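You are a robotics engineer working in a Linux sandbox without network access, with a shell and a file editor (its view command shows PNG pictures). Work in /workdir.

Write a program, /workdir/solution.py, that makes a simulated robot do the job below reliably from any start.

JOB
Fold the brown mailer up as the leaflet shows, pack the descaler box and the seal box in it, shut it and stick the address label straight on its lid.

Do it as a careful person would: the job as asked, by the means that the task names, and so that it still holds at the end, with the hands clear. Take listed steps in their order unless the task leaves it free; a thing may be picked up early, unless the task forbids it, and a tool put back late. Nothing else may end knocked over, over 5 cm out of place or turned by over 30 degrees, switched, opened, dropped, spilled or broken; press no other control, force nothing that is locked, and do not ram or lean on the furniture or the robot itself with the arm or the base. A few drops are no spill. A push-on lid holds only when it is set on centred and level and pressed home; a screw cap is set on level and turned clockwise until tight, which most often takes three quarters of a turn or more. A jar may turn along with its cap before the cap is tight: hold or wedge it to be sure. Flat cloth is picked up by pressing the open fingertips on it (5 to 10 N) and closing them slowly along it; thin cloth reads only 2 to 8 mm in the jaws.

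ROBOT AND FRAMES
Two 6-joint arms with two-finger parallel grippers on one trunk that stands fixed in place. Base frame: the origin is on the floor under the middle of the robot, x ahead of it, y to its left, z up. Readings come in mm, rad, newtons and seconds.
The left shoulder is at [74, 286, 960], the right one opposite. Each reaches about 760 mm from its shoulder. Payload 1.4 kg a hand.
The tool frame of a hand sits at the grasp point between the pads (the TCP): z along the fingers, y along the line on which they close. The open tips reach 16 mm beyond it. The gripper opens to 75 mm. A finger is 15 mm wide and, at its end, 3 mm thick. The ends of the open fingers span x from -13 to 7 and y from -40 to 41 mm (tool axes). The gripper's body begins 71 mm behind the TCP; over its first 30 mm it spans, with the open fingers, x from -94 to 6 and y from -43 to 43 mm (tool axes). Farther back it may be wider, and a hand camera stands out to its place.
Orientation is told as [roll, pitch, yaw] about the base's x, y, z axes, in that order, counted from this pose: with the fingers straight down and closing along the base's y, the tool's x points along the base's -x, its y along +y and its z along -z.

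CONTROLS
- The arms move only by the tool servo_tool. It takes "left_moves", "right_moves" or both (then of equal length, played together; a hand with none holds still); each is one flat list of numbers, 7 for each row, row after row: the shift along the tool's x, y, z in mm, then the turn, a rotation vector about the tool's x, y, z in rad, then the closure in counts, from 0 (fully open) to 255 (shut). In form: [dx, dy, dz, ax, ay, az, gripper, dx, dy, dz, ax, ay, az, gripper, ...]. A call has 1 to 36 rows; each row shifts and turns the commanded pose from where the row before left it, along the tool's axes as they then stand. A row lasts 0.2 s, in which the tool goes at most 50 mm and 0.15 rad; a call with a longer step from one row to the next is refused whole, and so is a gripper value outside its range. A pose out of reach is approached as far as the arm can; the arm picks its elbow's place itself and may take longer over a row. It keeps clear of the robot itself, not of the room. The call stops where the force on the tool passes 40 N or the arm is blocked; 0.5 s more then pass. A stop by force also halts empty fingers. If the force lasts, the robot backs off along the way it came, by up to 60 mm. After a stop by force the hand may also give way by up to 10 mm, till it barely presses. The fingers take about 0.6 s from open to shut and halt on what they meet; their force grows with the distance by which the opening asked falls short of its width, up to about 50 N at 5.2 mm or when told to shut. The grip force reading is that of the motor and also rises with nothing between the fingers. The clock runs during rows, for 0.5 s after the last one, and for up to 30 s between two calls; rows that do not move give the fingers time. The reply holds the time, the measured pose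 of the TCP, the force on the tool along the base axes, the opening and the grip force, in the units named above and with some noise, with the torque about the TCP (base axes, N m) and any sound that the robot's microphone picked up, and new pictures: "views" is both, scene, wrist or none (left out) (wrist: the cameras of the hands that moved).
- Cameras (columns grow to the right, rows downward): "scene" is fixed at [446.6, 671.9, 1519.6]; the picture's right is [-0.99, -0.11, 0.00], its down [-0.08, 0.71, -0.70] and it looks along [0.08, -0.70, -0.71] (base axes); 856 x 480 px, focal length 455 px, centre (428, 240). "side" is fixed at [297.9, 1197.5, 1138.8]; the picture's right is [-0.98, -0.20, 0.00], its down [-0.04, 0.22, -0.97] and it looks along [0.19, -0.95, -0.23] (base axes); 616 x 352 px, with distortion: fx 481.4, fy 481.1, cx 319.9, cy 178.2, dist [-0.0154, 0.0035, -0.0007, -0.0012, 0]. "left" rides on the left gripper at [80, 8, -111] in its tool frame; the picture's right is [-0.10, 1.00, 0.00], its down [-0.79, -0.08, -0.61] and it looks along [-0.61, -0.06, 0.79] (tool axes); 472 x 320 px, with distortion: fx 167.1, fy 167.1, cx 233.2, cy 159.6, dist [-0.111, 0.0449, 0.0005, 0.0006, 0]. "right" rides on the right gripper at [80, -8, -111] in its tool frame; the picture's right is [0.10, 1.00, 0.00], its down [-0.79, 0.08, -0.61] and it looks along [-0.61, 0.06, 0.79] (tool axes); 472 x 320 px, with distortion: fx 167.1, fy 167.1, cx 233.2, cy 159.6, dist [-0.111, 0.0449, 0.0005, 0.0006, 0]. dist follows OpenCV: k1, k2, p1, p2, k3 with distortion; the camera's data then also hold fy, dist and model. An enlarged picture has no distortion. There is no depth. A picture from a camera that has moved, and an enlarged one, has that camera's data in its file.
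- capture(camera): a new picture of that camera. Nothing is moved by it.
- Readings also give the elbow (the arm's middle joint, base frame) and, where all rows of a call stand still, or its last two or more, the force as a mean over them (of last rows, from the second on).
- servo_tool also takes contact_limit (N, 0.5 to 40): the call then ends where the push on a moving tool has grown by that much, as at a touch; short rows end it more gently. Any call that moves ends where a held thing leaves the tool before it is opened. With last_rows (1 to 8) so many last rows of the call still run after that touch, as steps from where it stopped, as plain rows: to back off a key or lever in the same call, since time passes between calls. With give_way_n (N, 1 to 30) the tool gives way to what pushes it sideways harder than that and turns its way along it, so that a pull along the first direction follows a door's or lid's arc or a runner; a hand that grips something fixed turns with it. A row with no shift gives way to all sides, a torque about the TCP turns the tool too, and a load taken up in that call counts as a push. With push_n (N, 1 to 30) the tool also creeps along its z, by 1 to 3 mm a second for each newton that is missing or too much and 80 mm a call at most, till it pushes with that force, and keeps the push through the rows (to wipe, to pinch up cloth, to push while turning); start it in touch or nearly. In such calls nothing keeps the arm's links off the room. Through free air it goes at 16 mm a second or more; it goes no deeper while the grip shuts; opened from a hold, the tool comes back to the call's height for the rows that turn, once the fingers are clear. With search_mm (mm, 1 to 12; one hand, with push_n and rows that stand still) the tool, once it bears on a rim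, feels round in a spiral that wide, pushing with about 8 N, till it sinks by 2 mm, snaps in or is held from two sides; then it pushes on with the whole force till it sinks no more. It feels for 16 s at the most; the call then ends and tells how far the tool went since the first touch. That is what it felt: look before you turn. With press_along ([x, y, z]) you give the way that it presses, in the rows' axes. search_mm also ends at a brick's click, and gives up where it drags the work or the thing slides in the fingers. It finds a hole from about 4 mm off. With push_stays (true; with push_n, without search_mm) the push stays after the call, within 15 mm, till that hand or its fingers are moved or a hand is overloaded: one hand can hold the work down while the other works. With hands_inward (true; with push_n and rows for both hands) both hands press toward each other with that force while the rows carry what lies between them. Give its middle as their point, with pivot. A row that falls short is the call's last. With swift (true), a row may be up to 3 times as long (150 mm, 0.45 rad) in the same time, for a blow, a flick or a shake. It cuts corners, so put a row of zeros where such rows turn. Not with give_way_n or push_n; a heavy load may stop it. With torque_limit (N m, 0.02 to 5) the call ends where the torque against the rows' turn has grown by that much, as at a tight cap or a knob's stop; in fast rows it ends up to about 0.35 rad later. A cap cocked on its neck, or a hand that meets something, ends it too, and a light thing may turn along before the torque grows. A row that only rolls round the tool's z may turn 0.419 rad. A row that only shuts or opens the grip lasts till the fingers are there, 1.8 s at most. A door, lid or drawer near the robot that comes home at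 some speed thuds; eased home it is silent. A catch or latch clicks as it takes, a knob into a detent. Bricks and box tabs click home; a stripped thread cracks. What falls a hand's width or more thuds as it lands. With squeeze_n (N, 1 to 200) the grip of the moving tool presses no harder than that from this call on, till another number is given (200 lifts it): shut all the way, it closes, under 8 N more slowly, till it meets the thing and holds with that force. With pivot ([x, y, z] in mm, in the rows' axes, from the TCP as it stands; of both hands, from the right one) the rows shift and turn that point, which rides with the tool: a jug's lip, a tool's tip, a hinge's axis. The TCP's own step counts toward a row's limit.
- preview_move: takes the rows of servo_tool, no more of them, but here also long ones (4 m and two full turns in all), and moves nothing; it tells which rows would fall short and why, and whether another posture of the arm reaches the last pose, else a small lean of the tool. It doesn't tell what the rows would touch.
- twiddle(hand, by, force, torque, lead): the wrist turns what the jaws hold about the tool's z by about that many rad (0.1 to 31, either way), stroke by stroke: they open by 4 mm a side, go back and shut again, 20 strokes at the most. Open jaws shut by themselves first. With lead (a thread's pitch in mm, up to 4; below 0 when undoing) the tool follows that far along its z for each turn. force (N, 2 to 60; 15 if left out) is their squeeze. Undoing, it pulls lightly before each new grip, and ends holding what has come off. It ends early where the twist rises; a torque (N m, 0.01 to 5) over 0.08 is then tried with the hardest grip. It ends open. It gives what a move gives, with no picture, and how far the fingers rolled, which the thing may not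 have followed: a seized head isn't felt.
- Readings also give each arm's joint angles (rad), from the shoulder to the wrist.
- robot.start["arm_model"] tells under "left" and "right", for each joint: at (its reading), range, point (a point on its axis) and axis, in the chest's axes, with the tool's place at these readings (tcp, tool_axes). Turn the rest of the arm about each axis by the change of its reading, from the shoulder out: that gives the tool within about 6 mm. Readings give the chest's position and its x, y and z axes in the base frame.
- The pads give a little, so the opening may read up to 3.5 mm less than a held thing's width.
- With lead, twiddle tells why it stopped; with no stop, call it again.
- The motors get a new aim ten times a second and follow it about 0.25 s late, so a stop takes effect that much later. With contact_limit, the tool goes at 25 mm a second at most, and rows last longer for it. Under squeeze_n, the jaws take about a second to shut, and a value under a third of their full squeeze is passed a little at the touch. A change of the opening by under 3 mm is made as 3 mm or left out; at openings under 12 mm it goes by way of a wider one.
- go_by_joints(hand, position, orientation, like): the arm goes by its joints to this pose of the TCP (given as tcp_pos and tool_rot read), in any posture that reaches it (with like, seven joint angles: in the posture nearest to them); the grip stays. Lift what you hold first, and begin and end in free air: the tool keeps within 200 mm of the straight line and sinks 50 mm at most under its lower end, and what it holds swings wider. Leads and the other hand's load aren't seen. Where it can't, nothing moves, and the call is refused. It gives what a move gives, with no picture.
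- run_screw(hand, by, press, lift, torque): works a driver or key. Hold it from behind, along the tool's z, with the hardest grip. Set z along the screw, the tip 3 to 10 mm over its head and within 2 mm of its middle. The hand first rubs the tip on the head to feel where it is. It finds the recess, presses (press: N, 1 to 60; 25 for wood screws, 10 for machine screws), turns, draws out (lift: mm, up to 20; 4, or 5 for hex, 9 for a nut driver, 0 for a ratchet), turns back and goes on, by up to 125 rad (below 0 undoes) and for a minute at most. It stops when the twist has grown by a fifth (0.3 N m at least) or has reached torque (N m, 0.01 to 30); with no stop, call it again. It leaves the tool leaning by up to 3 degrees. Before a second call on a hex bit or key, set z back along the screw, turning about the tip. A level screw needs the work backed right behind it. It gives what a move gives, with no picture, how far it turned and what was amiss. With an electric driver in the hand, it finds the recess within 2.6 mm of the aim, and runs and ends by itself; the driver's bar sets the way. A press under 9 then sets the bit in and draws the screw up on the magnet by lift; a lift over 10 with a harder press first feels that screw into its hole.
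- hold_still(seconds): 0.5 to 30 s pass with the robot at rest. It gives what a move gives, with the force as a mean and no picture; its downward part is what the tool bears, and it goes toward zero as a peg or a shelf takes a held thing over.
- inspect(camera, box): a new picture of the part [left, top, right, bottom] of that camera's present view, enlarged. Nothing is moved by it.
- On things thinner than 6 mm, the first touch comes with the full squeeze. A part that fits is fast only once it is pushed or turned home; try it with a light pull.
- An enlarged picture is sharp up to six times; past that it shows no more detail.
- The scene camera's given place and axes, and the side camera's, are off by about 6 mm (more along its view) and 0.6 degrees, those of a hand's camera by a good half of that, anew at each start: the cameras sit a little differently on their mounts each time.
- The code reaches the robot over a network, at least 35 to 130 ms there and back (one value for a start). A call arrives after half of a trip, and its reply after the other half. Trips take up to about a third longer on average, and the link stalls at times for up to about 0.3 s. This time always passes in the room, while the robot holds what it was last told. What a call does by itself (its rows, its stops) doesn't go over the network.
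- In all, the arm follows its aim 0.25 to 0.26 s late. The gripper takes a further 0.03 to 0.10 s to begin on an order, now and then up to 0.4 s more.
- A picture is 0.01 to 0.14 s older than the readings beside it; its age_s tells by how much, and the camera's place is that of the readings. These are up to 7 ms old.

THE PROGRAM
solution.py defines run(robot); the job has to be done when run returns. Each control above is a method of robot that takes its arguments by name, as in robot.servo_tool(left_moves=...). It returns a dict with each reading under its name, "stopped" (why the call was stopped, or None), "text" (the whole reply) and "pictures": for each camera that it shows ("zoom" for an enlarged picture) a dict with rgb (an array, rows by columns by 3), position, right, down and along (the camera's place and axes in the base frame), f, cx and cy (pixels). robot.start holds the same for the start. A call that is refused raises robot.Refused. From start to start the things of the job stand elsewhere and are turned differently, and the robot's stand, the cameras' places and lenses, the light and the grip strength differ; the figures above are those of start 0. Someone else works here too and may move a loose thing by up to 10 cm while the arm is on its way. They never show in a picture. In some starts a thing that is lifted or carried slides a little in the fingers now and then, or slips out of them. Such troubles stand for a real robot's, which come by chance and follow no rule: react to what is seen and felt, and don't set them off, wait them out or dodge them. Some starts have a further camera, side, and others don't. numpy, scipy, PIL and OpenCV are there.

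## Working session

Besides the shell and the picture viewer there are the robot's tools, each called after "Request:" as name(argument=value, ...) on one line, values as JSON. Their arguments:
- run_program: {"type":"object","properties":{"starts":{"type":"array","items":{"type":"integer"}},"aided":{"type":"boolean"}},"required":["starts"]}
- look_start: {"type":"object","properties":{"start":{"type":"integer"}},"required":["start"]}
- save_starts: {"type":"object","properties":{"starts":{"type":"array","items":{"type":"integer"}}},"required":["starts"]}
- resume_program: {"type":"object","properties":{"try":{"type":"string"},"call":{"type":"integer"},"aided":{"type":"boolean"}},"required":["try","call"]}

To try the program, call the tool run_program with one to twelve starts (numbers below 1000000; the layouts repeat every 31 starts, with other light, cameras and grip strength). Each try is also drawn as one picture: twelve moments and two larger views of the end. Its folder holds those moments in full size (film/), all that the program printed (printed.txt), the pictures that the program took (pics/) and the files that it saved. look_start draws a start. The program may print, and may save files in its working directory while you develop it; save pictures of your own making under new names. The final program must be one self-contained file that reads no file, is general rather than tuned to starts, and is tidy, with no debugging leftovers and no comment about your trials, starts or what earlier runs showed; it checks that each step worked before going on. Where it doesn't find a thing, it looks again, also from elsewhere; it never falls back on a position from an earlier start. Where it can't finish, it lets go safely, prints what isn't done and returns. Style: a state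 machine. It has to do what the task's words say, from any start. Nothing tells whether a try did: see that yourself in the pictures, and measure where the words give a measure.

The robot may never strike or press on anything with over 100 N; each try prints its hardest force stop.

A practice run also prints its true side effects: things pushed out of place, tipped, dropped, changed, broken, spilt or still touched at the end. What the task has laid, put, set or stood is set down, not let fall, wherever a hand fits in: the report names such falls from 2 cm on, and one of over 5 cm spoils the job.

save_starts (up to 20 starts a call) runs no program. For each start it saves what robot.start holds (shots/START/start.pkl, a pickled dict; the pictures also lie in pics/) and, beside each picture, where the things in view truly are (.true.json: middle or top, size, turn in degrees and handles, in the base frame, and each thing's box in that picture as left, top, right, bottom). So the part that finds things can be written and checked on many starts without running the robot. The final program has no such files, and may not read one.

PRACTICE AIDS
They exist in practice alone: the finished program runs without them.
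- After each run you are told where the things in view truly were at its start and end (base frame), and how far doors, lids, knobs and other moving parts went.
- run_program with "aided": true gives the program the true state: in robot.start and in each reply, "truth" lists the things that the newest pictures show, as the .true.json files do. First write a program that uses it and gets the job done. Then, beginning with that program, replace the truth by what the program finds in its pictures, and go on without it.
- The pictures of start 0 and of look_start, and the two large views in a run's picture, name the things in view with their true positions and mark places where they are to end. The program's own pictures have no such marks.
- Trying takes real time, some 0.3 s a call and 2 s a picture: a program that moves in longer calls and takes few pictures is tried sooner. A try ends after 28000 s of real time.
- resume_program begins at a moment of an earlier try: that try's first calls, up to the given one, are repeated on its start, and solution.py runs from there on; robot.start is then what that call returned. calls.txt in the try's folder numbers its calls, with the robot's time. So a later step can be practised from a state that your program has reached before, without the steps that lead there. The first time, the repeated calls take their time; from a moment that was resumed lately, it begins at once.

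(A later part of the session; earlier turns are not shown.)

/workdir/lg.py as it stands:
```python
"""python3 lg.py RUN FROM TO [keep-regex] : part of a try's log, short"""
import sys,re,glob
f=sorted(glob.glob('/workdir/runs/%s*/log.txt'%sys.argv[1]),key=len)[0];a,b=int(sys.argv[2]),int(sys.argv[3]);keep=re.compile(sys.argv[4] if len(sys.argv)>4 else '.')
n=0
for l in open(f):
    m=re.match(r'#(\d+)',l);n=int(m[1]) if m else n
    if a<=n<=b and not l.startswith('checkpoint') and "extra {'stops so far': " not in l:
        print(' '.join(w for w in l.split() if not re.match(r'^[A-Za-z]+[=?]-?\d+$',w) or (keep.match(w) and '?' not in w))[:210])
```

```bash
cd /workdir && cat src/seeing.py && cat src/dev.py driver.py build.py res.sh
```

```text
from cameras import *

# ---------------------------------------------------------------- seeing the folded mailer


def panel_edges(step=4.0):
    """For each panel, points round the edge of both its faces, and the way along the edge at each."""
    edges = {}
    for name, (*_, corners) in PANELS.items():
        points, ways = [], []
        for a, b in zip(corners, corners[1:] + corners[:1]):
            a, b = vec(*a, 0), vec(*b, 0)
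            count = max(1, int(np.linalg.norm(b - a) / step))
            points += [a + (b - a) * (i + 0.5) / count for i in range(count)]
            ways += [unit(b - a)] * count
        edges[name] = np.vstack([points, points + CARD * Z]), np.vstack([ways, ways])
    return edges


def panel_rings():
    """Each panel's outline, with enough points on it to bend in a wide lens."""
    return {name: np.array([vec(*a, CARD / 2) + vec(*np.subtract(b, a), 0) * t
                            for a, b in zip(corners, corners[1:] + corners[:1]) for t in (0, 0.25, 0.5, 0.75)])
            for name, (*_, corners) in PANELS.items()}


def panel_grids(step=14.0):
    """Points spread over each panel."""
    grid = np.mgrid[-240:240:step, -130:310:step].reshape(2, -1).T
    return {name: np.vstack([RINGS[name]] + [vec(*p, CARD / 2) for p in grid if cv2.pointPolygonTest(np.float32(corners), p, False) > 0])
            for name, (*_, corners) in PANELS.items()}


EDGES, RINGS = panel_edges(), panel_rings()
GRIDS = panel_grids()


class Mailer:
    """Where the mailer lies and how far each of its creases is folded, in degrees."""

    def __init__(self, place, angles=()):
        self.place, self.angles = place, {**dict.fromkeys(PANELS, 0.0), **dict(angles)}

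    def changed(self, change, names):
        angles = {**self.angles, **{name: self.angles[name] + more for name, more in zip(names, change[3:])}}
        return Mailer(self.place.moved(*change[:3]), {**angles, "lid": min(90, angles["lid"])})

    def folded(self, angles, place=None):
        return Mailer(place or self.place, {**self.angles, **angles})

    def gripping(self, panel, spot, skew, gap=0.0, flat_side=None):
        """The goal with a spot of a panel between the pads. The fingers point toward its crease and along skew;
        unless told otherwise, their flat side faces away from skew."""
        turn, shift = self.poses()[panel]
        axes = tool_axes(skew - PANELS[panel][2], -skew if flat_side is None else flat_side)
        return Goal(turn @ vec(*spot, CARD / 2) + shift, turn @ axes, gap, np.zeros(3))

    def poses(self):
        return {name: (self.place.axes @ turn, self.place(shift)) for name, (turn, shift) in panel_poses(self.angles).items()}

    def point(self, panel, u, v, w=CARD / 2):
        turn, shift = self.poses()[panel]
        return turn @ vec(u, v, w) + shift

    def edges(self):
        poses = self.poses()
        return (np.vstack([EDGES[name][0] @ turn.T + shift for name, (turn, shift) in poses.items()]),
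                np.vstack([EDGES[name][1] @ turn.T for name, (turn, _) in poses.items()]))

    def spheres(self):
        points = np.vstack([GRIDS[name] @ turn.T + shift for name, (turn, shift) in self.poses().items()])
        return np.c_[points, np.full(len(points), 3.0)]

    def faces(self, finely=False):
        return [(RINGS[name] + w * Z) @ turn.T + shift for name, (turn, shift) in self.poses().items()
                for w in ((-CARD / 2, CARD / 2) if finely else (0,))]

    def looks(self, view):
        """How much each pixel looks like this thing, the image in which its edges show, and the pixels that tell nothing."""
        return view.camera.card(), view.camera.warmth(), view.hidden | view.camera.dark(2) | (cv2.dilate(view.camera.blue(), np.ones((9, 9))) > 0.6)


class Block:
    """A carton or the label: its size, its colour, and where the middle of its top lies."""

    def __init__(self, name, size, colour=None, place=None):
        self.name, self.size, self.colour, self.place = name, vec(*size), colour, place
        self.outline = np.array([(1, 1), (-1, 1), (-1, -1), (1, -1)]) * self.size[:2] / 2

    def at(self, place):
        return type(self)(self.name, self.size, self.colour, place)

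    def changed(self, change, names):
        return self.at(self.place.moved(*change))

    def lines(self, count):
        top, share = np.c_[self.outline, np.zeros(4)], np.linspace(0, 1, count, endpoint=False)[:, None]
        bottom = top - self.size[2] * Z
        ends = [*zip(top, np.roll(top, -1, 0)), *zip(bottom, np.roll(bottom, -1, 0)), *zip(top, bottom)]
        return [self.place(a + (b - a) * share) for a, b in ends[:12 if self.size[2] else 4]]

    def edges(self):
        lines = [line[2:-1:1 if k < 8 else 3] for k, line in enumerate(self.lines(20))]
        return np.vstack(lines), np.vstack([np.tile(unit(line[1] - line[0]), (len(line), 1)) for line in lines])

    def faces(self, finely=False):
        top = np.vstack(self.lines(4)[:4])
        return [top - depth * self.place.axes[:, 2] for depth in np.linspace(0, self.size[2], 1 + int(self.size[2] / 2))]

    def gaps(self, spheres):
        beyond = abs(self.place.local(spheres[:, :3]) + self.size[2] / 2 * Z) - self.size / 2
        return np.linalg.norm(np.maximum(beyond, 0), axis=1) + np.minimum(beyond.max(1), 0) - spheres[:, 3]

    def looks(self, view):
        tint = self.colour(view.camera)
        return np.clip(tint, 0, 1), tint, view.hidden

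    def search(self, view, region, height, stand=None):
        """How well this thing matches at best in a view, and the thing in that place; it may lie on a dark stand of a given outline."""
        likeness, _, hidden = self.looks(view)
        against = 1 - likeness if stand is None else view.camera.black()
        score, place = match_shape(view.camera, np.float32((likeness - against) / 2 * (hidden == 0)), [self.outline],
                                   12 if stand is None else stand, height, region, 3.0, range(-180, 0 if stand is None else 180, 6))
        return score, self.at(place)


class Sheet(Block):
    """The label in hand: it may turn and tilt about the spot by which it is held, and hang in the hand's shadow."""

    def changed(self, change, names):
        spot, (rise, bend, twist) = vec(0, -28, 0), change[3:]
        place = self.place.moved(*change[:3])
        place.axes = place.axes @ about(X, bend) @ about(Y, twist)
        place.origin = self.place(spot) + vec(*change[:2], rise) - place.axes @ spot
        return self.at(place)

    def looks(self, view):
        least = view.camera.filled(view.camera.image.min(2))
        pixels = view.camera.project(self.place(np.mgrid[-24:25:4, -8:36:4, :1].reshape(3, -1).T))
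        tint = (least / np.percentile(sample(least, pixels), 70) - 0.4) / 0.5
        return np.clip(tint, 0, 1), tint, view.hidden


def silhouette(thing, camera, scale, finely=False):
    mask = np.zeros([int(n * scale) for n in camera.image.shape[:2]], np.uint8)
    for face in thing.faces(finely):
        cv2.fillPoly(mask, [np.int32(np.clip((camera.project(face) + 0.5) * scale - 0.5, -4000, 4000) * 16)], 1, shift=4)
    return mask


class View:
    """A camera in its true place, and which of its pixels the robot hides."""

    def __init__(self, camera, hidden):
        self.camera, self.hidden = camera, np.uint8(hidden)


def cover_best(sights, thing, names, spread):
    """Moves a thing and what is doubtful of its shape, step by smaller step, till its silhouette covers its colour best."""
    change, ballots = np.zeros(len(spread)), []
    for camera, likeness, _, hidden in sights:
        scale = (200 if isinstance(thing, Mailer) else 470) / camera.image.shape[1]
        size = [int(n * scale) for n in camera.image.shape[1::-1]]
        ballots.append((camera, scale, cv2.resize((likeness - 0.5) * (hidden == 0), size, interpolation=cv2.INTER_AREA)))

    def merit(x):
        moved = thing.changed(x, names)
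        return sum((votes * silhouette(moved, camera, scale)).sum() for camera, scale, votes in ballots) - 2 * ((x / spread) ** 2).sum()

    best = merit(change)
    for size in (1, 0.5, 0.25, 0.25, 0.12):
        for k in range(len(spread)):
            shares = np.arange(-3, 3.1, 0.25) if size == 1 and spread[k] > 30 else (-2, -1, -0.5, 0.5, 1, 2)
            for trial in [change + np.eye(len(spread))[k] * spread[k] * size * share for share in shares]:
                score = merit(trial)
                if score > best:
                    best, change = score, trial
    return change


def fit_outline(sights, thing, names, spread):
    """The thing with its outline laid on the edges in the pictures, and the share of that outline that was found."""
    change = cover_best(sights, thing, names, spread)
    for reach in (6, 4, 3, 2):
        guess, found, expected = thing.changed(change, names), [], 0
        points, ways = guess.edges()
        for camera, likeness, image, hidden in sights:
            cover = silhouette(guess, camera, 2.0, True)
            pixels, normals = camera.normals(points, ways)
            normals *= np.where(sample(cover, 2 * (pixels + 3 * normals) + 0.5) > 0, -1, 1)[:, None]
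            covered = [sample(cover, 2 * (pixels + k * normals) + 0.5) > 0 for k in (-3, 0.9, 2, 4)]
            seen = covered[0] & ~np.any(covered[1:], 0) & camera.shows(pixels) & (sample(hidden, pixels) == 0)
            if seen.sum() > 10:
                edges, fall = find_edges(image, pixels[seen], normals[seen], reach)
                clear = (fall > 0.2 * np.percentile(fall, 75)) & (sample(likeness, edges - 3 * normals[seen]) > 0.2)
                found.append((camera, np.flatnonzero(seen)[clear], edges[clear], normals[seen][clear]))
                expected += seen.sum()
        if not found:
            return thing, 0.0

        def misfit(x):
            points = thing.changed(x, names).edges()[0]
            return np.concatenate([((camera.project(points[used]) - edges) * normals).sum(1)
                                   for camera, used, edges, normals in found] + [x / spread])

        fit = least_squares(misfit, change, loss="cauchy", f_scale=max(0.7, reach / 4), x_scale=spread, ftol=1e-4)
        change = fit.x
    return thing.changed(change, names), (abs(fit.fun[:-len(spread)]) < 1.5).sum() / expected


def fit_thing(views, thing, doubts, drift=8.0):
    """The thing as the views show it, and the share of its outline found; the doubts tell how far each measure may be off.
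    Where the fit is poor, the thing is also sought closer to where it should be, and farther from there."""
    sights, best = [(view.camera, *thing.looks(view)) for view in views], (thing, -1.0)
    for reach in (drift, drift / 4, drift + 30):
        found, share = fit_outline(sights, thing, list(doubts), vec(reach, reach, min(10, reach / 2.5), *doubts.values()))
        if share > best[1] + 0.08:
            best = found, share
        if best[1] > 0.6:
            break
    return best


class Eyes:
    """Takes pictures and puts their cameras in their true places."""

    def __init__(self, hands):
        self.hands, self.robot = hands, hands.robot
        self.gains = {name: colour_gains(name, self.robot.start["pictures"][name]) for name in ("scene", *SIGN)}
        self.scene = Camera(self.robot.start["pictures"]["scene"], self.gains["scene"])
        self.scene_error = np.zeros(6), self.scene.position

    def picture(self, name):
        return Camera(self.robot.capture(camera=name)["pictures"][name], self.gains[name])

    def share_hidden(self, spheres):
        """How much of the table the spheres hide from the scene camera."""
        rays = np.mgrid[220:700:30, -400:500:30, TABLE:TABLE + 1].reshape(3, -1).T - self.scene.position
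        rays /= np.linalg.norm(rays, axis=1, keepdims=True)
        centres = spheres[:, :3] - self.scene.position
        return ((centres**2).sum(1) - (rays @ centres.T) ** 2 < (spheres[:, 3] + 15) ** 2).any(1).mean()

    def robot_mask(self, camera, sides):
        mask = np.zeros(camera.image.shape[:2], np.uint8)
        for arm in (self.hands[side] for side in sides):
            for sphere in arm_spheres(arm.side, arm.joints + arm.errors[:6], arm.gap):
                centre = sphere[:3] + arm.errors[6:9]
                depth = (centre - camera.position) @ camera.axes[:, 2]
                if depth > 1.5 * sphere[3]:
                    radius = (sphere[3] + 5) / depth * camera.focal[0] + 2
                    cv2.circle(mask, [int(v) for v in camera.project(centre)], int(radius), 1, -1)
        return mask

    def hand_view(self, side):
        arm, camera = self.hands[side], self.picture(side)
        true = true_camera(arm, camera, joints_of_picture(arm, camera), arm.errors)
        hidden = hand_mask(in_hand(camera, side, arm.errors[11:]), arm.gap) | self.robot_mask(true, set(SIGN) - {side})
        return View(true, hidden)

    def scene_view(self, centre=None, half=300.0):
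        if centre is None:
            camera = self.picture("scene")
        else:
            given = self.scene.moved(*self.scene_error)
            pixels = given.project(centre + half * np.array([X, -X, Y, -Y, 0.8 * Z]))
            size = vec(*self.scene.image.shape[1::-1])
            box = np.r_[np.clip(pixels.min(0), 0, size - 40), np.clip(pixels.max(0), 40, size)]
            camera = Camera(self.robot.inspect(camera="scene", box=[int(v) for v in box])["pictures"]["zoom"], self.gains["scene"])
        camera = camera.moved(*self.scene_error)
        return View(camera, self.robot_mask(camera, SIGN))
"""experiment helpers: a spying robot, checkpoints for resume, dry runs"""
import pickle,glob,os,sys,traceback,json
from job import *
np.set_printoptions(precision=1,suppress=True,linewidth=200)
SHORT={'front wall':'F','back wall':'B','right front ear':'rfe','left front ear':'lfe','right back ear':'rbe','left back ear':'lbe','right outer wall':'RO','left outer wall':'LO','right wall top':'RT','left wall top':'LT','right inner wall':'RI','left inner wall':'LI','lid':'LID','tuck flap':'TF','right lid wing':'rw','left lid wing':'lw'}
KNOWN={'stopped','text','time_s','pictures','truth','chest position','chest axes'}
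class Spy:
    def __init__(s,robot): s.robot=robot;s.start=dict(robot.start);s.start['pictures']={**pickle.load(open('/workdir/shots/12/start.pkl','rb'))['pictures'],**robot.start.get('pictures',{})};s.n=0;s.truth=robot.start.get('truth');s.Refused=robot.Refused;s.last=robot.start;s.log=[];s.known={}
    def __getattr__(s,name):
        def call(**k):
            r=getattr(s.robot,name)(**k);s.n+=1
            if r.get('truth'): s.truth=r['truth'];s.known.update(s.things())
            if 'left_tcp_pos' in r:
                s.last=r;extra={k:v for k,v in r.items() if k not in KNOWN and not k.startswith(('left_','right_')) and 'joints allow' not in k and k!='stops so far'}
                if extra: print('   #%d extra'%s.n,extra)
            s.log.append((s.n,name,s.angles(),r.get('time_s')))
            return r
        return call
    def things(s):
        t=s.truth;t=t['things'] if isinstance(t,dict) else t
        return {x['name']:x for x in t or []}
    def angles(s):
        now=s.things();th={**s.known,**now};m=th.get('brown mailer',{})
        return '%s y%d%s '%(','.join(str(int(v)) for v in m.get('centre',[])),m.get('yaw',0),' t%d'%m['tilt'] if m.get('tilt') else '')+' '.join('%s%s%d'%(SHORT.get(n[13:],n[13:]),'=' if n in now else '?',t['now']) for n,t in sorted(th.items()) if 'now' in t and abs(t['now'])>=1)
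class Stop(Exception): pass
class Dev(Job):
    dry=False
    def __init__(s,robot):
        s.spy=Spy(robot);Job.__init__(s,s.spy);s.spy.wrenches=[];take=s.hands.take
        def spying(reply):
            s.spy.wrenches+=[(s.spy.n-1,h,a.aim.copy(),a.joints.copy(),a.wrench) for h,a in s.hands.arms.items() if hasattr(a,'wrench')];return take(reply)
        s.hands.take=spying
    def show(s,tag,*sides):
        o='#%d %s'%(s.spy.n,tag);f=lambda v:','.join('%.0f'%x for x in v)
        for h in sides:
            a=s.hands[h];M=s.mailer.place.axes if s.mailer else np.eye(3);o+=' |%s e%s F%s'%(h[0],f(-a.miss()[:3]@M),f(a.push()@M))+' o%.0f'%np.linalg.norm(arm_points(h,a.aim)[0]-arm_points(h,a.joints)[0])+(' g%.1f'%a.gap if abs(a.gap-a.goal.gap)>1.5 else '')
        print(o,'|',s.spy.angles())
    def tell(s,tag=''):
        m=s.mailer;print('   seen',tag,m.place.origin[:2],'%.1f'%m.place.yaw,' '.join('%s=%.0f'%(''.join(w[0] for w in n.split()) if ' ' in n else n,a) for n,a in m.angles.items() if abs(a)>=1))
    def look(s,*a,**k):
        s.drift=k.get('drift',a[1] if len(a)>1 else 8.0)
        if not s.dry: Job.look(s,*a,**k)
    def note_look(s,views,mailer,share,sure):
        m=mailer;print('#%d   seen q%.2f'%(s.spy.n,share),m.place.origin[:2],'%.1f'%m.place.yaw,' '.join('%s=%.0f'%(''.join(w[0] for w in n.split()) if ' ' in n else n,m.angles[n]) for n in sure),'|',s.spy.angles());s.overlay(views,'v',mailer)
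        pickle.dump(([(dict(vars(v.camera),image=np.uint8(v.camera.image)),v.hidden) for v in views],s.mailer,dict(sure),s.drift,mailer,share,s.spy.angles(),getattr(s,'reached','')),open('look_%04d.pkl'%s.spy.n,'wb'))
    def note_trouble(s):
        msg='#%d TROUBLE %s %s'%(s.spy.n,sys.exc_info()[1],[l.strip().split(', line ')[-1] for l in traceback.format_exc().split('\n') if 'File' in l][1:-1]);print(msg);s.troubles_seen=getattr(s,'troubles_seen',[])+['#%d %s: %s'%(s.spy.n,getattr(s,'reached',''),str(sys.exc_info()[1])[:90])]
        s.show('trouble','left','right')
        if s.mailer: s.snap()
        if len(s.troubles_seen)>=getattr(s,'most',99): raise Stop()
    def note(s,text,thing=None,view=None):
        if not text: return
        if thing is not None:
            t={**s.spy.known,**s.spy.things()}.get(thing.name);text+=' %s %.1f'%(thing.place.origin,thing.place.yaw)
            if t: text+=' true %s %s'%(t['centre'],t['yaw'])
        print('#%d %s'%(s.spy.n,text))
        if view is not None and not s.dry: s.overlay([view],'t',thing)
    def checkpoint(s,name):
        if s.dry: return
        st={k:v for k,v in vars(s).items() if k not in('spy','hands','eyes')}
        pickle.dump((s.spy.n,st,s.hands.arms,{k:v for k,v in vars(s.eyes).items() if k not in('hands','robot')}),open('cp_%s.pkl'%name,'wb'));print('checkpoint',name,'call',s.spy.n)
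    def mark(s,name):
        s.marks=getattr(s,'marks',Counter());s.marks[name]+=1;s.show('MARK '+name+' t%.0f'%s.spy.last.get('time_s',0));s.reached=name;s.checkpoint(name+(str(s.marks[name]) if s.marks[name]>1 else ''))
        if name==getattr(s,'until',None): raise Stop()
    def restore(s,run,name):
        s.spy.n,st,s.hands.arms,ey=pickle.load(open(sorted(glob.glob('/workdir/runs/%s*/cp_%s.pkl'%(run,name)),key=len)[0],'rb'));st.pop('dry',0);[st.pop(k,0) for k in('touching','most','until','troubles_seen')];vars(s).update(st);vars(s.eyes).update(ey)
        if s.dry: return s.spy.robot.set(s.hands.arms)
        for h,a in s.hands.arms.items():
            a.read(s.spy.start)
            if np.linalg.norm(a.push()+a.wrench[:3])>7: g=a.goal;print('DESYNC',h,a.push(),a.wrench[:3]);a.resync();a.holding or s.hands.move(**{h:g})
    def snap(s,cam='scene',centre=None,half=220):
        if s.dry: return
        if cam in SIGN: return s.eyes.picture(cam)
        c=s.eyes.scene if cam=='scene' else s.cams.get(cam) or Camera(pickle.load(open('/workdir/shots/0/start.pkl','rb'))['pictures']['side'])
        P=s.mailer.place(0,0,50) if centre is None else centre;x,y=c.project(P);h=half/((P-c.position)@c.axes[:,2])*c.focal[0];H,W=c.image.shape[:2]
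        s.spy.inspect(camera=cam,box=[int(max(0,x-h*1.3)),int(max(0,y-h)),int(min(W,x+h*1.3)),int(min(H,y+h))])
    def overlay(s,views,name,thing=None):
        for i,v in enumerate(views):
            im=np.ascontiguousarray(np.uint8(v.camera.image[...,::-1]));k=2 if im.shape[1]<500 else 1;im=cv2.resize(im,None,fx=k,fy=k)
            for p in v.camera.project((thing or s.mailer).edges()[0][::2]): cv2.circle(im,tuple(int(x) for x in np.clip((p+.5)*k,-9,5000)),0,(0,0,255),-1)
            cv2.imwrite('ov_%04d_%s%d.png'%(s.spy.n,name,i),im)
def experiment(f,quiet=False):
    def run(robot):
        d=Dev(robot);d.dry=getattr(robot,'dry',False) is True
        d.cams={k:Camera(v) for k,v in robot.start.get('pictures',{}).items() if k in('scene','side')}
        out=sys.stdout
        if quiet and not d.dry: sys.stdout=open('log.txt','w')
        try: f(d)
        except Stop: pass
        except Trouble as e:
            msg='TROUBLE %s %s'%(e,[l.strip().split(', line ')[-1] for l in traceback.format_exc().split('\n') if 'File' in l][1:-1]);print(msg)
            if sys.stdout is not out: print(msg,file=out)
            d.show('trouble','left','right');d.snap()
        finally:
            sys.stdout.flush();sys.stdout=out
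            if quiet: print('reached',getattr(d,'reached',None),*getattr(d,'troubles_seen',[]),sep='\n')
            if not d.dry: pickle.dump(d.spy.log,open('log.pkl','wb'));pickle.dump(d.spy.wrenches,open('wrench.pkl','wb'))
    return run
def quietly(f): return experiment(f,True)
import sys; sys.path.insert(0,'/workdir/src')
from dev import *
@quietly
def run(d):
    d.touching=tuple(PANELS);d.most=3;d.until=None
    d.work(d.fetching)
"""python3 build.py [out]: joins src/*.py into one file, without the development hooks"""
import ast,re,sys
HOOKS={'show','mark','snap','note','note_look','note_trouble'}
HEAD='''"""Folds the mailer, packs both cartons, shuts the lid and sticks the label on it.

The arms are first measured against the flat blank, so that all later moves are made in true coordinates.
The steps are the states of Job, at the end of this file.
"""
'''
parts=[]
for name in 'geometry arms mailer cameras seeing skills folding packing job'.split():
    text=open(f'/workdir/src/{name}.py').read();lines=text.split('\n');drop=set()
    for node in ast.walk(ast.parse(text)):
        if isinstance(node,ast.ImportFrom) and node.names[0].name=='*': drop.add(node.lineno)
        if isinstance(node,ast.Expr) and isinstance(node.value,ast.Call) and isinstance(node.value.func,ast.Attribute) and node.value.func.attr in HOOKS:
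            drop|=set(range(node.lineno,node.end_lineno+1))
    parts.append('\n'.join(l for i,l in enumerate(lines,1) if i not in drop).strip('\n'))
out=HEAD+'\n\n\n'.join(parts)+'\n'
compile(out,'solution.py','exec')
open(sys.argv[1] if len(sys.argv)>1 else '/workdir/solution.py','w').write(out);print(len(out.split('\n')),'lines')
#!/bin/bash
# res.sh RUN checkpoint [until] : writes a resuming solution.py, prints the call
st=$(echo $2 | sed 's/[0-9]*$//')
cat > /workdir/solution.py <<EOT
import sys; sys.path.insert(0,'/workdir/src')
from dev import *
@quietly
def run(d):
    d.restore('$1','$2');d.most=3;d.until='$3'
    d.work(d.$st)
EOT
grep "checkpoint $2 call" /workdir/runs/$1/log.txt
```

```bash
cd /workdir && for r in runs/115_* runs/117_*; do echo $r; grep -A2 -E '^#[0-9]+ pinched [0-9]' $r/log.txt | grep -E 'pinched|seen' | sed -E 's/\|[lr] e[^|]*//g' | cut -c1-75,150-260 ; done 2>&1 | head -80
```

```text
runs/115_start64
#792 pinched 7.8 | 410,219,742 y-57 B?89 F=89 lbe?89 lfe?89 LI?96 lw=172 LO
#797   seen q0.81 [412.7 224.1] -56.1 lid=-0 lw=83 | 410,219,741 y-57 B=89  RO=89 RT=86
#850 pinched 7.6 | 398,161,742 y-89 B?90 F=89 lbe=89 lfe=89 LI=96 lw?91 LO=
#855   seen q0.54 [400.3 165.9] -88.6 lid=-1 rw=95 | 398,161,742 y-89 B=89  RO?89 RT=86
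runs/115_start72
#749 pinched 8.0 | 403,230,742 y-55 B?89 F=89 lbe?89 lfe?89 LI?98 lw=172 LO
#754   seen q0.78 [411.6 223.3] -56.3 lid=-3 lw=97 | 403,230,741 y-55 B=89 7 RO=89 RT=79
#797 pinched 8.0 | 396,175,742 y-87 B?89 F=89 lbe=89 lfe=89 LI=98 lw?93 LO=
#802   seen q0.69 [403.6 168.6] -88.2 lid=-4 rw=98 | 396,175,742 y-87 B=90 91 RO?89 RT?79
runs/115_start80
#692 pinched 8.8 | 409,229,742 y-54 B?90 F=89 lbe?89 lfe?89 LI?96 lw=171 LO
#697   seen q0.72 [410.8 220.3] -54.6 lid=-7 lw=73 | 409,229,741 y-54 B=90 0 RT=86 TF?1
#742 pinched 8.4 | 403,175,742 y-87 B?90 F=89 lbe=89 lfe=89 LI=96 lw?90 LO=
#747   seen q0.67 [405.2 164.4] -87.5 lid=-5 rw=96 | 403,175,742 y-87 B=90 0 RO?89 RT?86 TF?1
runs/115_start81
#643 pinched 8.1 | 407,230,742 y-55 B?89 F=89 lbe?89 lfe?89 LI?98 lw=172 LO
#648   seen q0.89 [414.6 219. ] -55.0 lid=-6 lw=89 | 407,230,741 y-55 B=89 0 RT=83 TF=1
#694 pinched 8.1 | 397,176,742 y-88 B?89 F=89 lbe=89 lfe=89 LI=98 lw?90 LO=
#699   seen q0.59 [402.8 170.4] -87.8 lid=-8 rw=92 | 397,176,742 y-88 B=89 0 RO?89 RT?82 TF?1
runs/115_start84
#684 pinched 7.4 | 410,228,742 y-56 B?89 F=89 lbe?89 lfe?89 LI?98 lw=172 LO
#689   seen q0.72 [411.6 224.2] -56.6 lid=0 lw=65 | 410,228,741 y-56 B=89 F
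#704 pinched 8.3 | 410,228,742 y-56 B?89 F=89 lbe=89 lfe?89 LI?98 lw=171 LO
#709   seen q0.72 [411.3 224.3] -56.6 lid=-1 lw=67 | 410,228,741 y-56 B=89 0 RT=83
#725 pinched 8.0 | 410,228,742 y-56 B=89 F=89 lbe?89 lfe?89 LI?98 lw=172 LO
#730   seen q0.89 [411.1 223.9] -56.6 lid=-2 lw=101 | 410,228,741 y-56 B=8990 RT=83
#774 pinched 8.0 | 400,170,742 y-87 B?89 F=89 lbe=89 lfe=89 LI=98 lw?98 LO=
#779   seen q0.79 [401.4 164.9] -88.4 lid=-1 rw=104 | 400,170,742 y-87 B=8993 RO?89 RT=82
runs/115_start85
#654 pinched 8.1 | 412,227,742 y-56 B=89 F=89 lbe?89 lfe?89 LI?95 lw=172 LO
#659   seen q0.90 [413.7 225.1] -55.8 lid=-8 lw=94 | 412,227,741 y-56 B=89 0 RT=81
#707 pinched 8.4 | 402,168,742 y-88 B?89 F=89 lbe=89 lfe=89 LI=95 lw?92 LO=
#712   seen q0.78 [404.8 165.7] -87.6 lid=-8 rw=93 | 403,168,742 y-88 B=89 1 RO?89 RT?80
runs/117_start86
runs/117_start87
#650 pinched 9.2 | 411,220,742 y-56 B?89 F=89 lbe=89 lfe?89 LI?97 lw=170 LO
#655   seen q0.95 [413.5 224.3] -55.4 lid=-4 lw=96 | 411,220,741 y-56 B=89 9 RT=82
#702 pinched 8.4 | 398,163,742 y-89 B?90 F=89 lbe=89 lfe=89 LI=97 lw?89 LO=
#707   seen q0.65 [400.9 166.9] -88.4 lid=-2 rw=43 | 398,163,742 y-89 B=90 1 RO?89 RT?82
runs/117_start88
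#644 pinched 8.8 | 415,218,742 y-56 B?89 F=89 lbe?89 lfe?89 LI?98 lw=171 LO
#649   seen q0.84 [413.2 223.1] -56.2 lid=-1 lw=94 | 415,218,741 y-56 B=89 9 RT=86 TF?1
#694 pinched 8.6 | 403,162,742 y-89 B?89 F=90 lbe=89 lfe=89 LI=98 lw?90 LO=
#699   seen q0.49 [404.1 166.1] -87.5 lid=-0 rw=91 | 403,162,742 y-89 B=90 0 RO?89 RT?86 TF?1
runs/117_start89
#659 pinched 8.1 | 426,221,742 y-57 B=89 F=89 lbe?89 lfe?89 LI?94 lw=172 LO
#664   seen q0.88 [412.7 223.2] -56.0 lid=-7 lw=95 | 426,221,741 y-57 B=89 0 RT=86
#707 pinched 8.1 | 412,163,742 y-90 B?89 F=89 lbe=89 lfe=89 LI=94 lw?92 LO=
#712   seen q0.74 [398.7 164.2] -88.7 lid=-8 rw=89 | 412,163,742 y-90 B=89 9 RO?89 RT?85
runs/117_start90
#598 pinched 9.3 | 409,227,742 y-55 B?89 F=89 lbe?89 lfe?89 LI?96 lw=170 LO
#603   seen q0.94 [412.1 223.6] -55.4 lid=-5 lw=94 | 409,227,741 y-55 B=89 0 RT=84 TF?1
#647 pinched 8.7 | 399,169,742 y-88 B?90 F=89 lbe=89 lfe=89 LI=96 lw?91 LO=
#652   seen q0.67 [402.  166.6] -87.9 lid=-5 rw=91 | 399,169,742 y-88 B=90 0 RO?89 RT?83 TF?1
runs/117_start91
#671 pinched 8.4 | 415,223,742 y-56 B=89 F=89 lbe?89 lfe?89 LI?94 lw=171 LO
#676   seen q0.92 [412.9 225.1] -55.8 lid=-4 lw=95 | 415,223,741 y-56 B=89 0 RT=86 TF?1
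#719 pinched 8.4 | 403,166,741 y-88 B?89 F=89 lbe=89 lfe=89 LI=94 lw?92 LO=
#724   seen q0.77 [401.4 168.2] -88.7 lid=-4 rw=99 | 403,166,741 y-88 B=89 0 RO?89 RT?85 TF?1
```

```bash
cd /workdir && cat src/arms.py
```

```text
from geometry import *

# ---------------------------------------------------------------- the arms

SHOULDER = {"left": vec(60, 300, 960), "right": vec(60, -300, 960)}
UPPER_ARM, FOREARM, WRIST, HAND, HAND_OFFSET, ELBOW_BEND = 264.0, 252.3, 74.0, 166.5, 43.3, 0.2402
JOINT_LOW = vec(-2.583, -1.536, 0.49, -1.536, 0.035, -2.059)
JOINT_HIGH = vec(2.583, 2.059, 3.054, 1.536, 3.107, 2.059)
SERVO_GIVE = 1e-3 / vec(80, 80, 80, 10, 10, 10)  # rad per N mm, seen in the readings
LINK_GIVE = 1e-3 * np.radians([0.05, 0.03, 0.02, 0.55, 0.8, 0.6])  # rad per N mm, not seen in them
JOINT_PLAY = np.radians([0.12, 0.03, 0, 0, 0.03, 0.05])
MOST_STRAIN = 0.15  # rad; a joint that stays much farther than this behind its aim counts as blocked
MOST_LIFT = 42.0  # mm; so does a lightly loaded hand that ends much farther than this from its aim
BLOCKED = 4.5  # N, more than the joints' friction explains
OPEN = 75.0
TIP = vec(0, 0, 16)


def arm_points(side, q):
    """Tool position and axes, and the shoulder, elbow and two wrist points, at these joint angles."""
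    out = vec(np.cos(q[0]), np.sin(q[0]), 0)
    across = vec(-out[1], out[0], 0)

    def link(angle):
        return np.sin(angle) * out + np.cos(angle) * Z

    pitch = q[1] + q[2] + q[3]
    shoulder = SHOULDER[side] + 20 * out
    elbow = shoulder + UPPER_ARM * link(q[1])
    wrist = elbow + FOREARM * link(q[1] + q[2] - ELBOW_BEND)
    knuckle = wrist + WRIST * link(pitch)
    z = link(pitch) * np.sin(q[4]) - across * np.cos(q[4])
    y0 = link(pitch) * np.cos(q[4]) + across * np.sin(q[4])
    x0 = link(pitch + np.pi / 2)
    x, y = x0 * np.cos(q[5]) + y0 * np.sin(q[5]), y0 * np.cos(q[5]) - x0 * np.sin(q[5])
    return knuckle + HAND * z + HAND_OFFSET * x, np.array([x, y, z]).T, (shoulder, elbow, wrist, knuckle)


def arm_joints(side, position, axes, straightest=0.0):
    """Joint angles that put the tool there; for a pose too far away the elbow is as straight as is allowed."""
    x, z = axes[:, 0], axes[:, 2]
    knuckle = position - HAND * z - HAND_OFFSET * x - SHOULDER[side]
    heading = np.arctan2(knuckle[1], knuckle[0])
    out = vec(np.cos(heading), np.sin(heading), 0)
    across = vec(-out[1], out[0], 0)
    pitch = np.arctan2(z @ out, z[2]) % (2 * np.pi)
    swing = np.arccos(np.clip(-z @ across, -1, 1))
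    r, h = knuckle @ out - 20 - WRIST * np.sin(pitch), knuckle[2] - WRIST * np.cos(pitch)
    elbow = np.arccos(np.clip((r * r + h * h - UPPER_ARM**2 - FOREARM**2) / (2 * UPPER_ARM * FOREARM), -1, np.cos(straightest)))
    lift = np.arctan2(r, h) - np.arctan2(FOREARM * np.sin(elbow), UPPER_ARM + FOREARM * np.cos(elbow))
    x0 = np.cos(pitch) * out - np.sin(pitch) * Z
    y0 = (np.sin(pitch) * out + np.cos(pitch) * Z) * np.cos(swing) + across * np.sin(swing)
    return vec(heading, lift, elbow + ELBOW_BEND, pitch - lift - elbow - ELBOW_BEND, swing, np.arctan2(x @ y0, x @ x0))


def joint_room(q):
    return min((q - JOINT_LOW).min(), (JOINT_HIGH - q).min())


def jacobian(side, q, at):
    """Motion (shift over turn) of a point of the tool for each joint."""
    position, axes, (shoulder, elbow, wrist, knuckle) = arm_points(side, q)
    across = vec(-np.sin(q[0]), np.cos(q[0]), 0)
    spin = np.array([Z, across, across, across, np.cross(knuckle - wrist, across) / WRIST, axes[:, 2]])
    levers = position + axes @ at - np.array([SHOULDER[side], shoulder, elbow, wrist, knuckle, knuckle])
    return np.vstack([np.cross(spin, levers).T, spin.T])


def sag(side, q):
    """How far the hand's weight bends the wrist."""
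    return LINK_GIVE * vec(0, 0, 0, 1, 1, 0) * jacobian(side, q, vec(-30, 0, -120))[2] * -8.8


def arm_spheres(side, q, gap):
    """Rows of x, y, z, radius that cover an arm."""
    position, axes, (shoulder, elbow, wrist, knuckle) = arm_points(side, q)
    back = np.cross(knuckle - wrist, vec(-np.sin(q[0]), np.cos(q[0]), 0)) / WRIST
    rods = [(shoulder, elbow, 42, 7), (elbow, wrist, 40, 8), (wrist, knuckle, 34, 3),
            (knuckle + 25 * back, knuckle + 60 * back, 32, 2), (wrist + 25 * back, wrist + 55 * back, 28, 2)]
    hand = [((-43, 0, -180), (-43, 0, -100), 30, 4), ((0, 0, -118), (70, 0, -118), 12, 4), ((87, 0, -118),) * 2 + (22, 1)]
    hand += [((-82, y, -78), (-8, y, -78), 17, 4) for y in (-28, 0, 28)]
    for s in (-1, 1):
        y = s * gap / 2
        hand += [((-88, y + s * 13, -58), (-6, y + s * 13, -58), 15, 5), ((-50, y + s * 9, -40), (-4, y + s * 9, -36), 12, 3),
                 ((-22, y + s * 6, -16), (-2, y + s * 6, -16), 10, 2), ((-6, y + s * 3, -2), (0, y + s, 10), 8, 2)]
    rods += [(position + axes @ a, position + axes @ b, r, n) for a, b, r, n in hand]
    return np.vstack([np.c_[np.linspace(a, b, n), np.full(n, r)] for a, b, r, n in rods])


def gap_between(a, b):
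    return (np.linalg.norm(a[:, None, :3] - b[None, :, :3], axis=2) - a[:, None, 3] - b[None, :, 3]).min()


def gap_to_trunk(spheres):
    s = spheres[5:]
    return (np.hypot(np.maximum(s[:, 0] - 178, 0), np.maximum(abs(s[:, 2] - 850) - 50, 0)) - s[:, 3]).min()


class Goal:
    """Where a point of the tool is to be, how the tool is turned, its opening, and the force it exerts there."""

    def __init__(self, point, axes, gap=0.0, at=TIP, force=(0, 0, 0)):
        self.point, self.axes, self.gap = np.array(point, float), axes, float(gap)
        self.at, self.force = np.array(at, float), np.array(force, float)

    @property
    def position(self):
        return self.point - self.axes @ self.at

    def but(self, **changes):
        return Goal(**{**vars(self), **changes})

    def shifted(self, shift, **changes):
        return self.but(point=self.point + shift, **changes)

    def held_at(self, at):
        return self.but(point=self.position + self.axes @ at, at=at)

    def turned(self, centre, turn, **changes):
        return self.but(point=centre + turn @ (self.point - centre), axes=turn @ self.axes).but(**changes)

    def carried(self, start, end, **changes):
        """This goal, moved along with a thing from one frame to another."""
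        return self.but(point=end(start.local(self.point)), axes=end.axes @ start.axes.T @ self.axes, **changes)

    def toward(self, other, t):
        start = self.held_at(other.at)
        return other.but(point=start.point + t * (other.point - start.point), force=start.force + t * (other.force - start.force),
                         axes=start.axes @ rotation(t * rotation_vector(start.axes.T @ other.axes)))


class Arm:
    """One arm: its readings, its present aim, and how its true pose differs from the read one."""

    holding, adrift, load = False, False, np.zeros((0, 4))

    def __init__(self, side, reply):
        self.side = side
        self.errors = np.zeros(17)  # joint zeros, shift and tilt of the shoulder, shift and turn of the camera
        self.read(reply)
        self.resync()

    @property
    def loaded(self):
        return self.holding and len(self.load) > 0

    def unload(self):
        self.holding, self.load = False, Arm.load

    def read(self, reply):
        axes = Rotation.from_euler("xyz", reply[self.side + "_tool_rot"]).as_matrix() * [-1, 1, -1]
        self.joints = arm_joints(self.side, vec(*reply[self.side + "_tcp_pos"]), axes)
        self.gap, self.posture = reply[self.side + "_finger_gap"], list(reply[self.side + "_joint angles"])
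        self.wrench = np.r_[reply[self.side + "_contact_force"], 1000 * vec(*reply[self.side + "_ft_torque"])]

    def resync(self):
        """Takes the aim from the readings: it lies as far beyond the joints as it must to make the force that is read."""
        force = -self.wrench[:3] * (np.linalg.norm(self.wrench[:3]) > BLOCKED)
        self.aim, self.trim = self.joints + SERVO_GIVE * (force @ jacobian(self.side, self.joints, np.zeros(3))[:3]), np.zeros(6)
        self.goal = Goal(*self.pose(), gap=getattr(self, "goal", self).gap, at=np.zeros(3))

    def bent(self, joints):
        strain = self.aim - joints
        return joints + sag(self.side, joints) - strain * LINK_GIVE / SERVO_GIVE - JOINT_PLAY * np.tanh(strain / 0.003)

    def pose_at(self, bent, errors):
        position, axes, _ = arm_points(self.side, bent + errors[:6])
        tilt, base = rotation([*errors[9:11], 0]), SHOULDER[self.side]
        return base + errors[6:9] + tilt @ (position - base), tilt @ axes

    def pose(self):
        return self.pose_at(self.bent(self.joints), self.errors)

    def point(self, at=TIP):
        position, axes = self.pose()
        return position + axes @ at

    def joints_for(self, goal):
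        tilt, base = rotation([*self.errors[9:11], 0]), SHOULDER[self.side]
        q = arm_joints(self.side, base + (goal.position - base - self.errors[6:9]) @ tilt, tilt.T @ goal.axes, 0.29) - self.errors[:6]
        return q - sag(self.side, q)

    def aim_for(self, goal):
        q = self.joints_for(goal)
        torques = goal.force @ jacobian(self.side, q, goal.at)[:3]
        strain = abs(SERVO_GIVE * torques + self.trim).max()
        aim = q + ((SERVO_GIVE + LINK_GIVE) * torques + self.trim) * MOST_STRAIN / max(strain, MOST_STRAIN)
        return np.clip(aim, JOINT_LOW + 0.01, JOINT_HIGH - 0.01)

    def strain(self, goal):
        """How far the aim for a goal lies from where the hand is."""
        return np.linalg.norm(arm_points(self.side, self.aim_for(goal))[0] - arm_points(self.side, self.joints)[0])

    def goal_at(self, joints, **rest):
        return Goal(*self.pose_at(joints + sag(self.side, joints), self.errors), at=np.zeros(3), **rest)

    def reaches(self, goal):
        """Whether the arm comes at least near to a goal."""
        joints = self.joints_for(goal)
        return joint_room(joints) > -0.15 and np.linalg.norm(self.goal_at(joints).position - goal.position) < 20

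    def spheres(self, joints=None, gap=None):
        """Spheres that cover the arm and its load, as it stands or at other joint angles."""
        joints = (self.joints if joints is None else joints) + self.errors[:6]
        spheres = arm_spheres(self.side, joints, self.gap if gap is None else gap)
        if self.loaded:
            position, axes, _ = arm_points(self.side, joints)
            spheres = np.vstack([spheres, np.c_[position + self.load[:, :3] @ axes.T, self.load[:, 3]]])
        return spheres + [*self.errors[6:9], 0]

    def push(self):
        """The force that the tool exerts, reckoned from how far the joints stay behind their aim."""
        weight = 1 / vec(1, 1.5, 1.5, 0.25, 0.15, 0.15)
        lever = jacobian(self.side, self.joints, self.goal.at)[:3].T
        return np.linalg.lstsq(lever * weight[:, None], (self.aim - self.joints) / SERVO_GIVE * weight, rcond=None)[0]

    def miss(self, pressed=()):
        """Shift and turn from the true pose to the goal, without the shift along the directions pressed."""
        position, axes = self.pose()
        shift = self.goal.point - position - axes @ self.goal.at
        for direction in pressed:
            shift -= unit(direction) * (shift @ unit(direction))
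        return np.r_[shift, rotation_vector(self.goal.axes @ axes.T)]

    def correct(self, pressed=(), gain=1.0):
        weight = vec(1, 1, 1, 150, 150, 150)
        motion = jacobian(self.side, self.joints, self.goal.at) * weight[:, None]
        change = np.linalg.solve(motion.T @ motion + 25.0**2 * np.eye(6), motion.T @ (weight * self.miss(pressed)))
        limit = vec(0.04, 0.04, 0.05, 0.15, 0.15, 0.1)
        self.trim = np.clip(self.trim + gain * change, -limit, limit)


class Hands:
    """Moves both arms, in true coordinates."""

    def __init__(self, robot):
        self.robot, self.heard = robot, ""
        self.arms = {side: Arm(side, robot.start) for side in SHOULDER}

    def __getitem__(self, side):
        return self.arms[side]

    def take(self, reply):
        for arm in self.arms.values():
            arm.read(reply)
        self.heard += reply.get("heard") or ""
        return reply

    def anchor(self, side):
        """Commands the pose that an arm is in, so that its aim is known exactly again; if that is refused, the aim is estimated."""
        arm = self[side]
        arm.resync()
        joints, (position, axes, _) = arm.joints, arm_points(side, arm.joints)
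        try:
            reply = self.robot.go_by_joints(hand=side, position=position.tolist(), like=arm.posture,
                                            orientation=Rotation.from_matrix(axes * [-1, 1, -1]).as_euler("xyz").tolist())
            arm.aim, arm.adrift = joints, bool(self.take(reply)["stopped"])
        except self.robot.Refused:
            arm.adrift = True

    def move(self, speed=150.0, turn=35.0, dwell=0, options=None, **paths):
        """Each hand named goes straight from goal to goal; speed in mm and turn in degrees a second."""
        paths = {side: path if isinstance(path, list) else [path] for side, path in paths.items()}
        steps = {side: [] for side in paths}
        last = {side: self[side].goal for side in paths}
        for k in range(max(map(len, paths.values()))):
            goals = {side: path[min(k, len(path) - 1)] for side, path in paths.items()}
            seconds = 0.01
            for side, goal in goals.items():
                a, b = (arm_points(side, self[side].aim_for(g)) for g in (last[side], goal))
                seconds = max(seconds, np.linalg.norm(a[0] - b[0]) / speed,
                              np.degrees(np.linalg.norm(rotation_vector(a[1].T @ b[1]))) / turn)
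            count = int(np.ceil(seconds / 0.2))
            for side, goal in goals.items():
                steps[side] += [last[side].toward(goal, (i + 1) / count) for i in range(count)]
            last = goals
        self.play({side: goals + goals[-1:] * dwell for side, goals in steps.items()}, options or {})

    def rows_for(self, steps):
        """The rows that take the hands through their goals: for each hand, the row itself and the aim and goal at its end."""
        rows, aims = [], {side: self[side].aim for side in steps}
        for index, goals in enumerate(dict(zip(steps, row)) for row in zip(*steps.values())):
            targets, legs = {side: self[side].aim_for(goal) for side, goal in goals.items()}, {}
            for side in steps:
                if not self[side].reaches(goals[side]):
                    raise Trouble(f"the {side} hand cannot reach {goals[side].point.round()}")
                (p0, r0, _), (p1, r1, _) = arm_points(side, aims[side]), arm_points(side, targets[side])
                legs[side] = (p1 - p0) @ r0, rotation_vector(r0.T @ r1)
            count = int(max(max(np.linalg.norm(shift) / 49, np.linalg.norm(turn) / 0.148) for shift, turn in legs.values())) + 1
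            for i in range(count):
                rows.append({side: ([*(shift @ rotation(turn * i / count) / count), *(turn / count),
                                     round(255 * (1 - np.clip(goals[side].gap / OPEN, 0, 1)))],
                                    aims[side] + (targets[side] - aims[side]) * (i + 1) / count, goals[side])
                             for side, (shift, turn) in legs.items()} | {"step": index, "whole": i == count - 1})
            aims = targets
        return rows

    def play(self, steps, options, retries=1):
        """Sends the rows. Where a call is cut short, the hands take up their aims again and go on from there, once."""
        rows = self.rows_for(steps)
        while rows:
            size = max(i for i, row in enumerate(rows[:36]) if row["whole"]) + 1
            batch, rows = rows[:size], rows[size:]
            moves = {side + "_moves": [float(v) for row in batch for v in row[side][0]] for side in steps}
            reply = self.take(self.robot.servo_tool(views="none", **moves, **options))
            for side in steps:
                _, self[side].aim, self[side].goal = batch[-1][side]
            cut = reply["stopped"] or next((reply[key] for key in reply if "out of reach" in key), None)
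            if cut:
                idle = {side: (arm.goal, arm.trim) for side, arm in self.arms.items() if side not in steps and reply["stopped"]}
                for side in [*steps, *idle]:
                    self.anchor(side)
                for side, (goal, self[side].trim) in idle.items():
                    self.move(speed=80, **{side: goal})
                near = all(np.linalg.norm(self[side].point(goals[-1].at) - goals[-1].point) < 12 for side, goals in steps.items())
                lost = [side for side in steps if "left the tool" in cut and side in cut.split(":")[0] and self[side].holding]
                for side in lost:
                    self[side].unload()
                if lost or not (retries or near):
                    raise Trouble(f"a move was cut short: {cut}")
                if retries:
                    row = re.search(r"row (\d+)", cut)
                    step = batch[min(int(row[1]), size) - 1 if row else -1]["step"]
                    self.play({side: goals[step:] for side, goals in steps.items()}, options, retries - 1)
                return

    def settle(self, side, pressed=(), within=0.7, tries=4):
        """Corrects the aim until the hand is at its goal, other than along the directions it presses."""
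        arm = self[side]
        for _ in range(tries):
            miss, trim = arm.miss(pressed), arm.trim
            if np.linalg.norm(miss[:3]) < within and np.linalg.norm(miss[3:]) < 0.02:
                break
            arm.correct(pressed)
            self.move(dwell=1, **{side: arm.goal})
            if (arm.push() - arm.goal.force) @ unit(miss[:3]) > BLOCKED:
                arm.trim = trim
                self.move(**{side: arm.goal})
                break

    def track(self, side, goals, pressed=(), speed=60.0):
        """Follows the goals one by one, correcting the aim on the way."""
        for goal in goals:
            self.move(speed=speed, **{side: goal})
            self[side].correct(pressed(goal) if callable(pressed) else pressed, gain=0.6)

    def press(self, dwell=1, **forces):
        """Each hand named exerts a force from where it now is."""
        for side in forces:
            self[side].trim = np.zeros(6)
        self.move(speed=80, dwell=dwell, **{side: self[side].goal.but(point=self[side].point(self[side].goal.at), force=force) for side, force in forces.items()})

    def wait(self, seconds=0.5):
        self.take(self.robot.hold_still(seconds=seconds))
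```

```bash
cd /workdir && python3 lg.py 117_start87 700 790 'seen|MARK|TROUBLE|sweep|pinched|extra|trouble' | cut -c1-220
```

```text
#700 sweep 140 |r e1,1,1 F-1,0,-0 o6 |l e-1,-1,1 F1,1,-14 o31 g2.4 | 398,163,741 y-89
#701 sweep 154 |r e3,5,-1 F-2,-0,-1 o6 |l e-1,-1,1 F1,1,-14 o31 g2.4 | 398,163,742 y-89
#702 pinched 8.4 |r e4,4,-3 F-1,-0,-0 o7 |l e-1,-1,1 F1,1,-14 o31 g2.2 | 398,163,742 y-89
#707 seen q0.65 [400.9 166.9] -88.4 | 398,163,742 y-89
#707 MARK folding_right_wing t1051 | 398,163,742 y-89
#711 seen q0.67 [399.4 167.8] -89.4 | 398,163,742 y-89
Trouble in folding right wing: the right hand closed on nothing
#718 TROUBLE the right hand closed on nothing ['198, in folding_right_wing', '487, in fold_wing', '498, in crease_wing', '472, in crease']
#718 trouble |l e-1,-1,1 F1,1,-14 o32 g2.2 |r e-2,2,2 F-0,0,-1 o2 | 398,163,742 y-89
#728 seen q0.88 [401.6 167.9] -88.3 | 398,163,741 y-89
#733 seen q0.91 [401.8 168. ] -88.4 | 398,163,741 y-89
#735 seen q0.91 [401.8 168. ] -88.4 | 398,163,741 y-89
#736 MARK folding_right_wing t1108 | 398,163,741 y-89
#736 MARK folding_flap t1108 | 398,163,741 y-89
#749 set down |l e-1,0,-1 F-0,1,-12 o30 g2.4 | 377,154,741 y-91
#751 seen q0.47 [379.7 156.6] -90.3 | 377,154,742 y-91
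#756 gripped |r e-0,2,-1 F-0,-0,-0 o2 g2.2 | 377,154,741 y-91
#757 bend [-18, 35] |r e-1,-1,3 F-3,5,-3 o13 g2.2 |l e-2,1,-1 F0,1,-12 o30 g2.4 | 379,155,742 y-90
#758 bend [-32, 70] |r e-2,-0,4 F-2,5,-3 o15 g2.2 |l e-2,1,-1 F0,1,-12 o30 g2.4 | 379,155,742 y-90
#759 bend [-40, 96] |r e-4,-3,6 F0,3,-2 o23 g2.2 |l e-2,1,-1 F0,1,-12 o30 g2.4 | 379,155,741 y-90
#760 bend [-44, 116] |r e-2,-0,5 F6,-4,-0 o27 g2.2 |l e-2,1,-1 F0,1,-12 o30 g2.4 | 379,155,741 y-90
#767 seen q0.65 [383.5 159.7] -89.2 | 379,155,742 y-90
#767 MARK folding_flap t1154 | 379,155,742 y-90
#767 MARK placing_for_lid t1154 | 379,155,742 y-90
#771 set down |l e-4,-1,0 F1,1,-0 o5 g2.4 | 373,197,743 y-85 t1
#776 seen q0.62 [372.8 202. ] -84.7 | 372,197,741 y-85
#776 MARK shutting t1171 | 372,197,741 y-85
#780 lean 5 |l e-0,-2,-1 F-0,-1,-2 o22 | 372,197,741 y-85
#781 lean 22 |l e0,-3,-2 F0,-1,-2 o16 | 372,197,741 y-85
#782 lean 39 |l e-0,-0,-1 F-0,-1,-1 o12 | 371,197,742 y-85
#783 lean 56 |l e-0,2,2 F-0,-2,1 o11 | 370,197,741 y-85
#786 seen q0.95 [369.8 200.6] -84.2 | 367,196,741 y-84
#786 MARK shutting t1190 | 367,196,741 y-84
```

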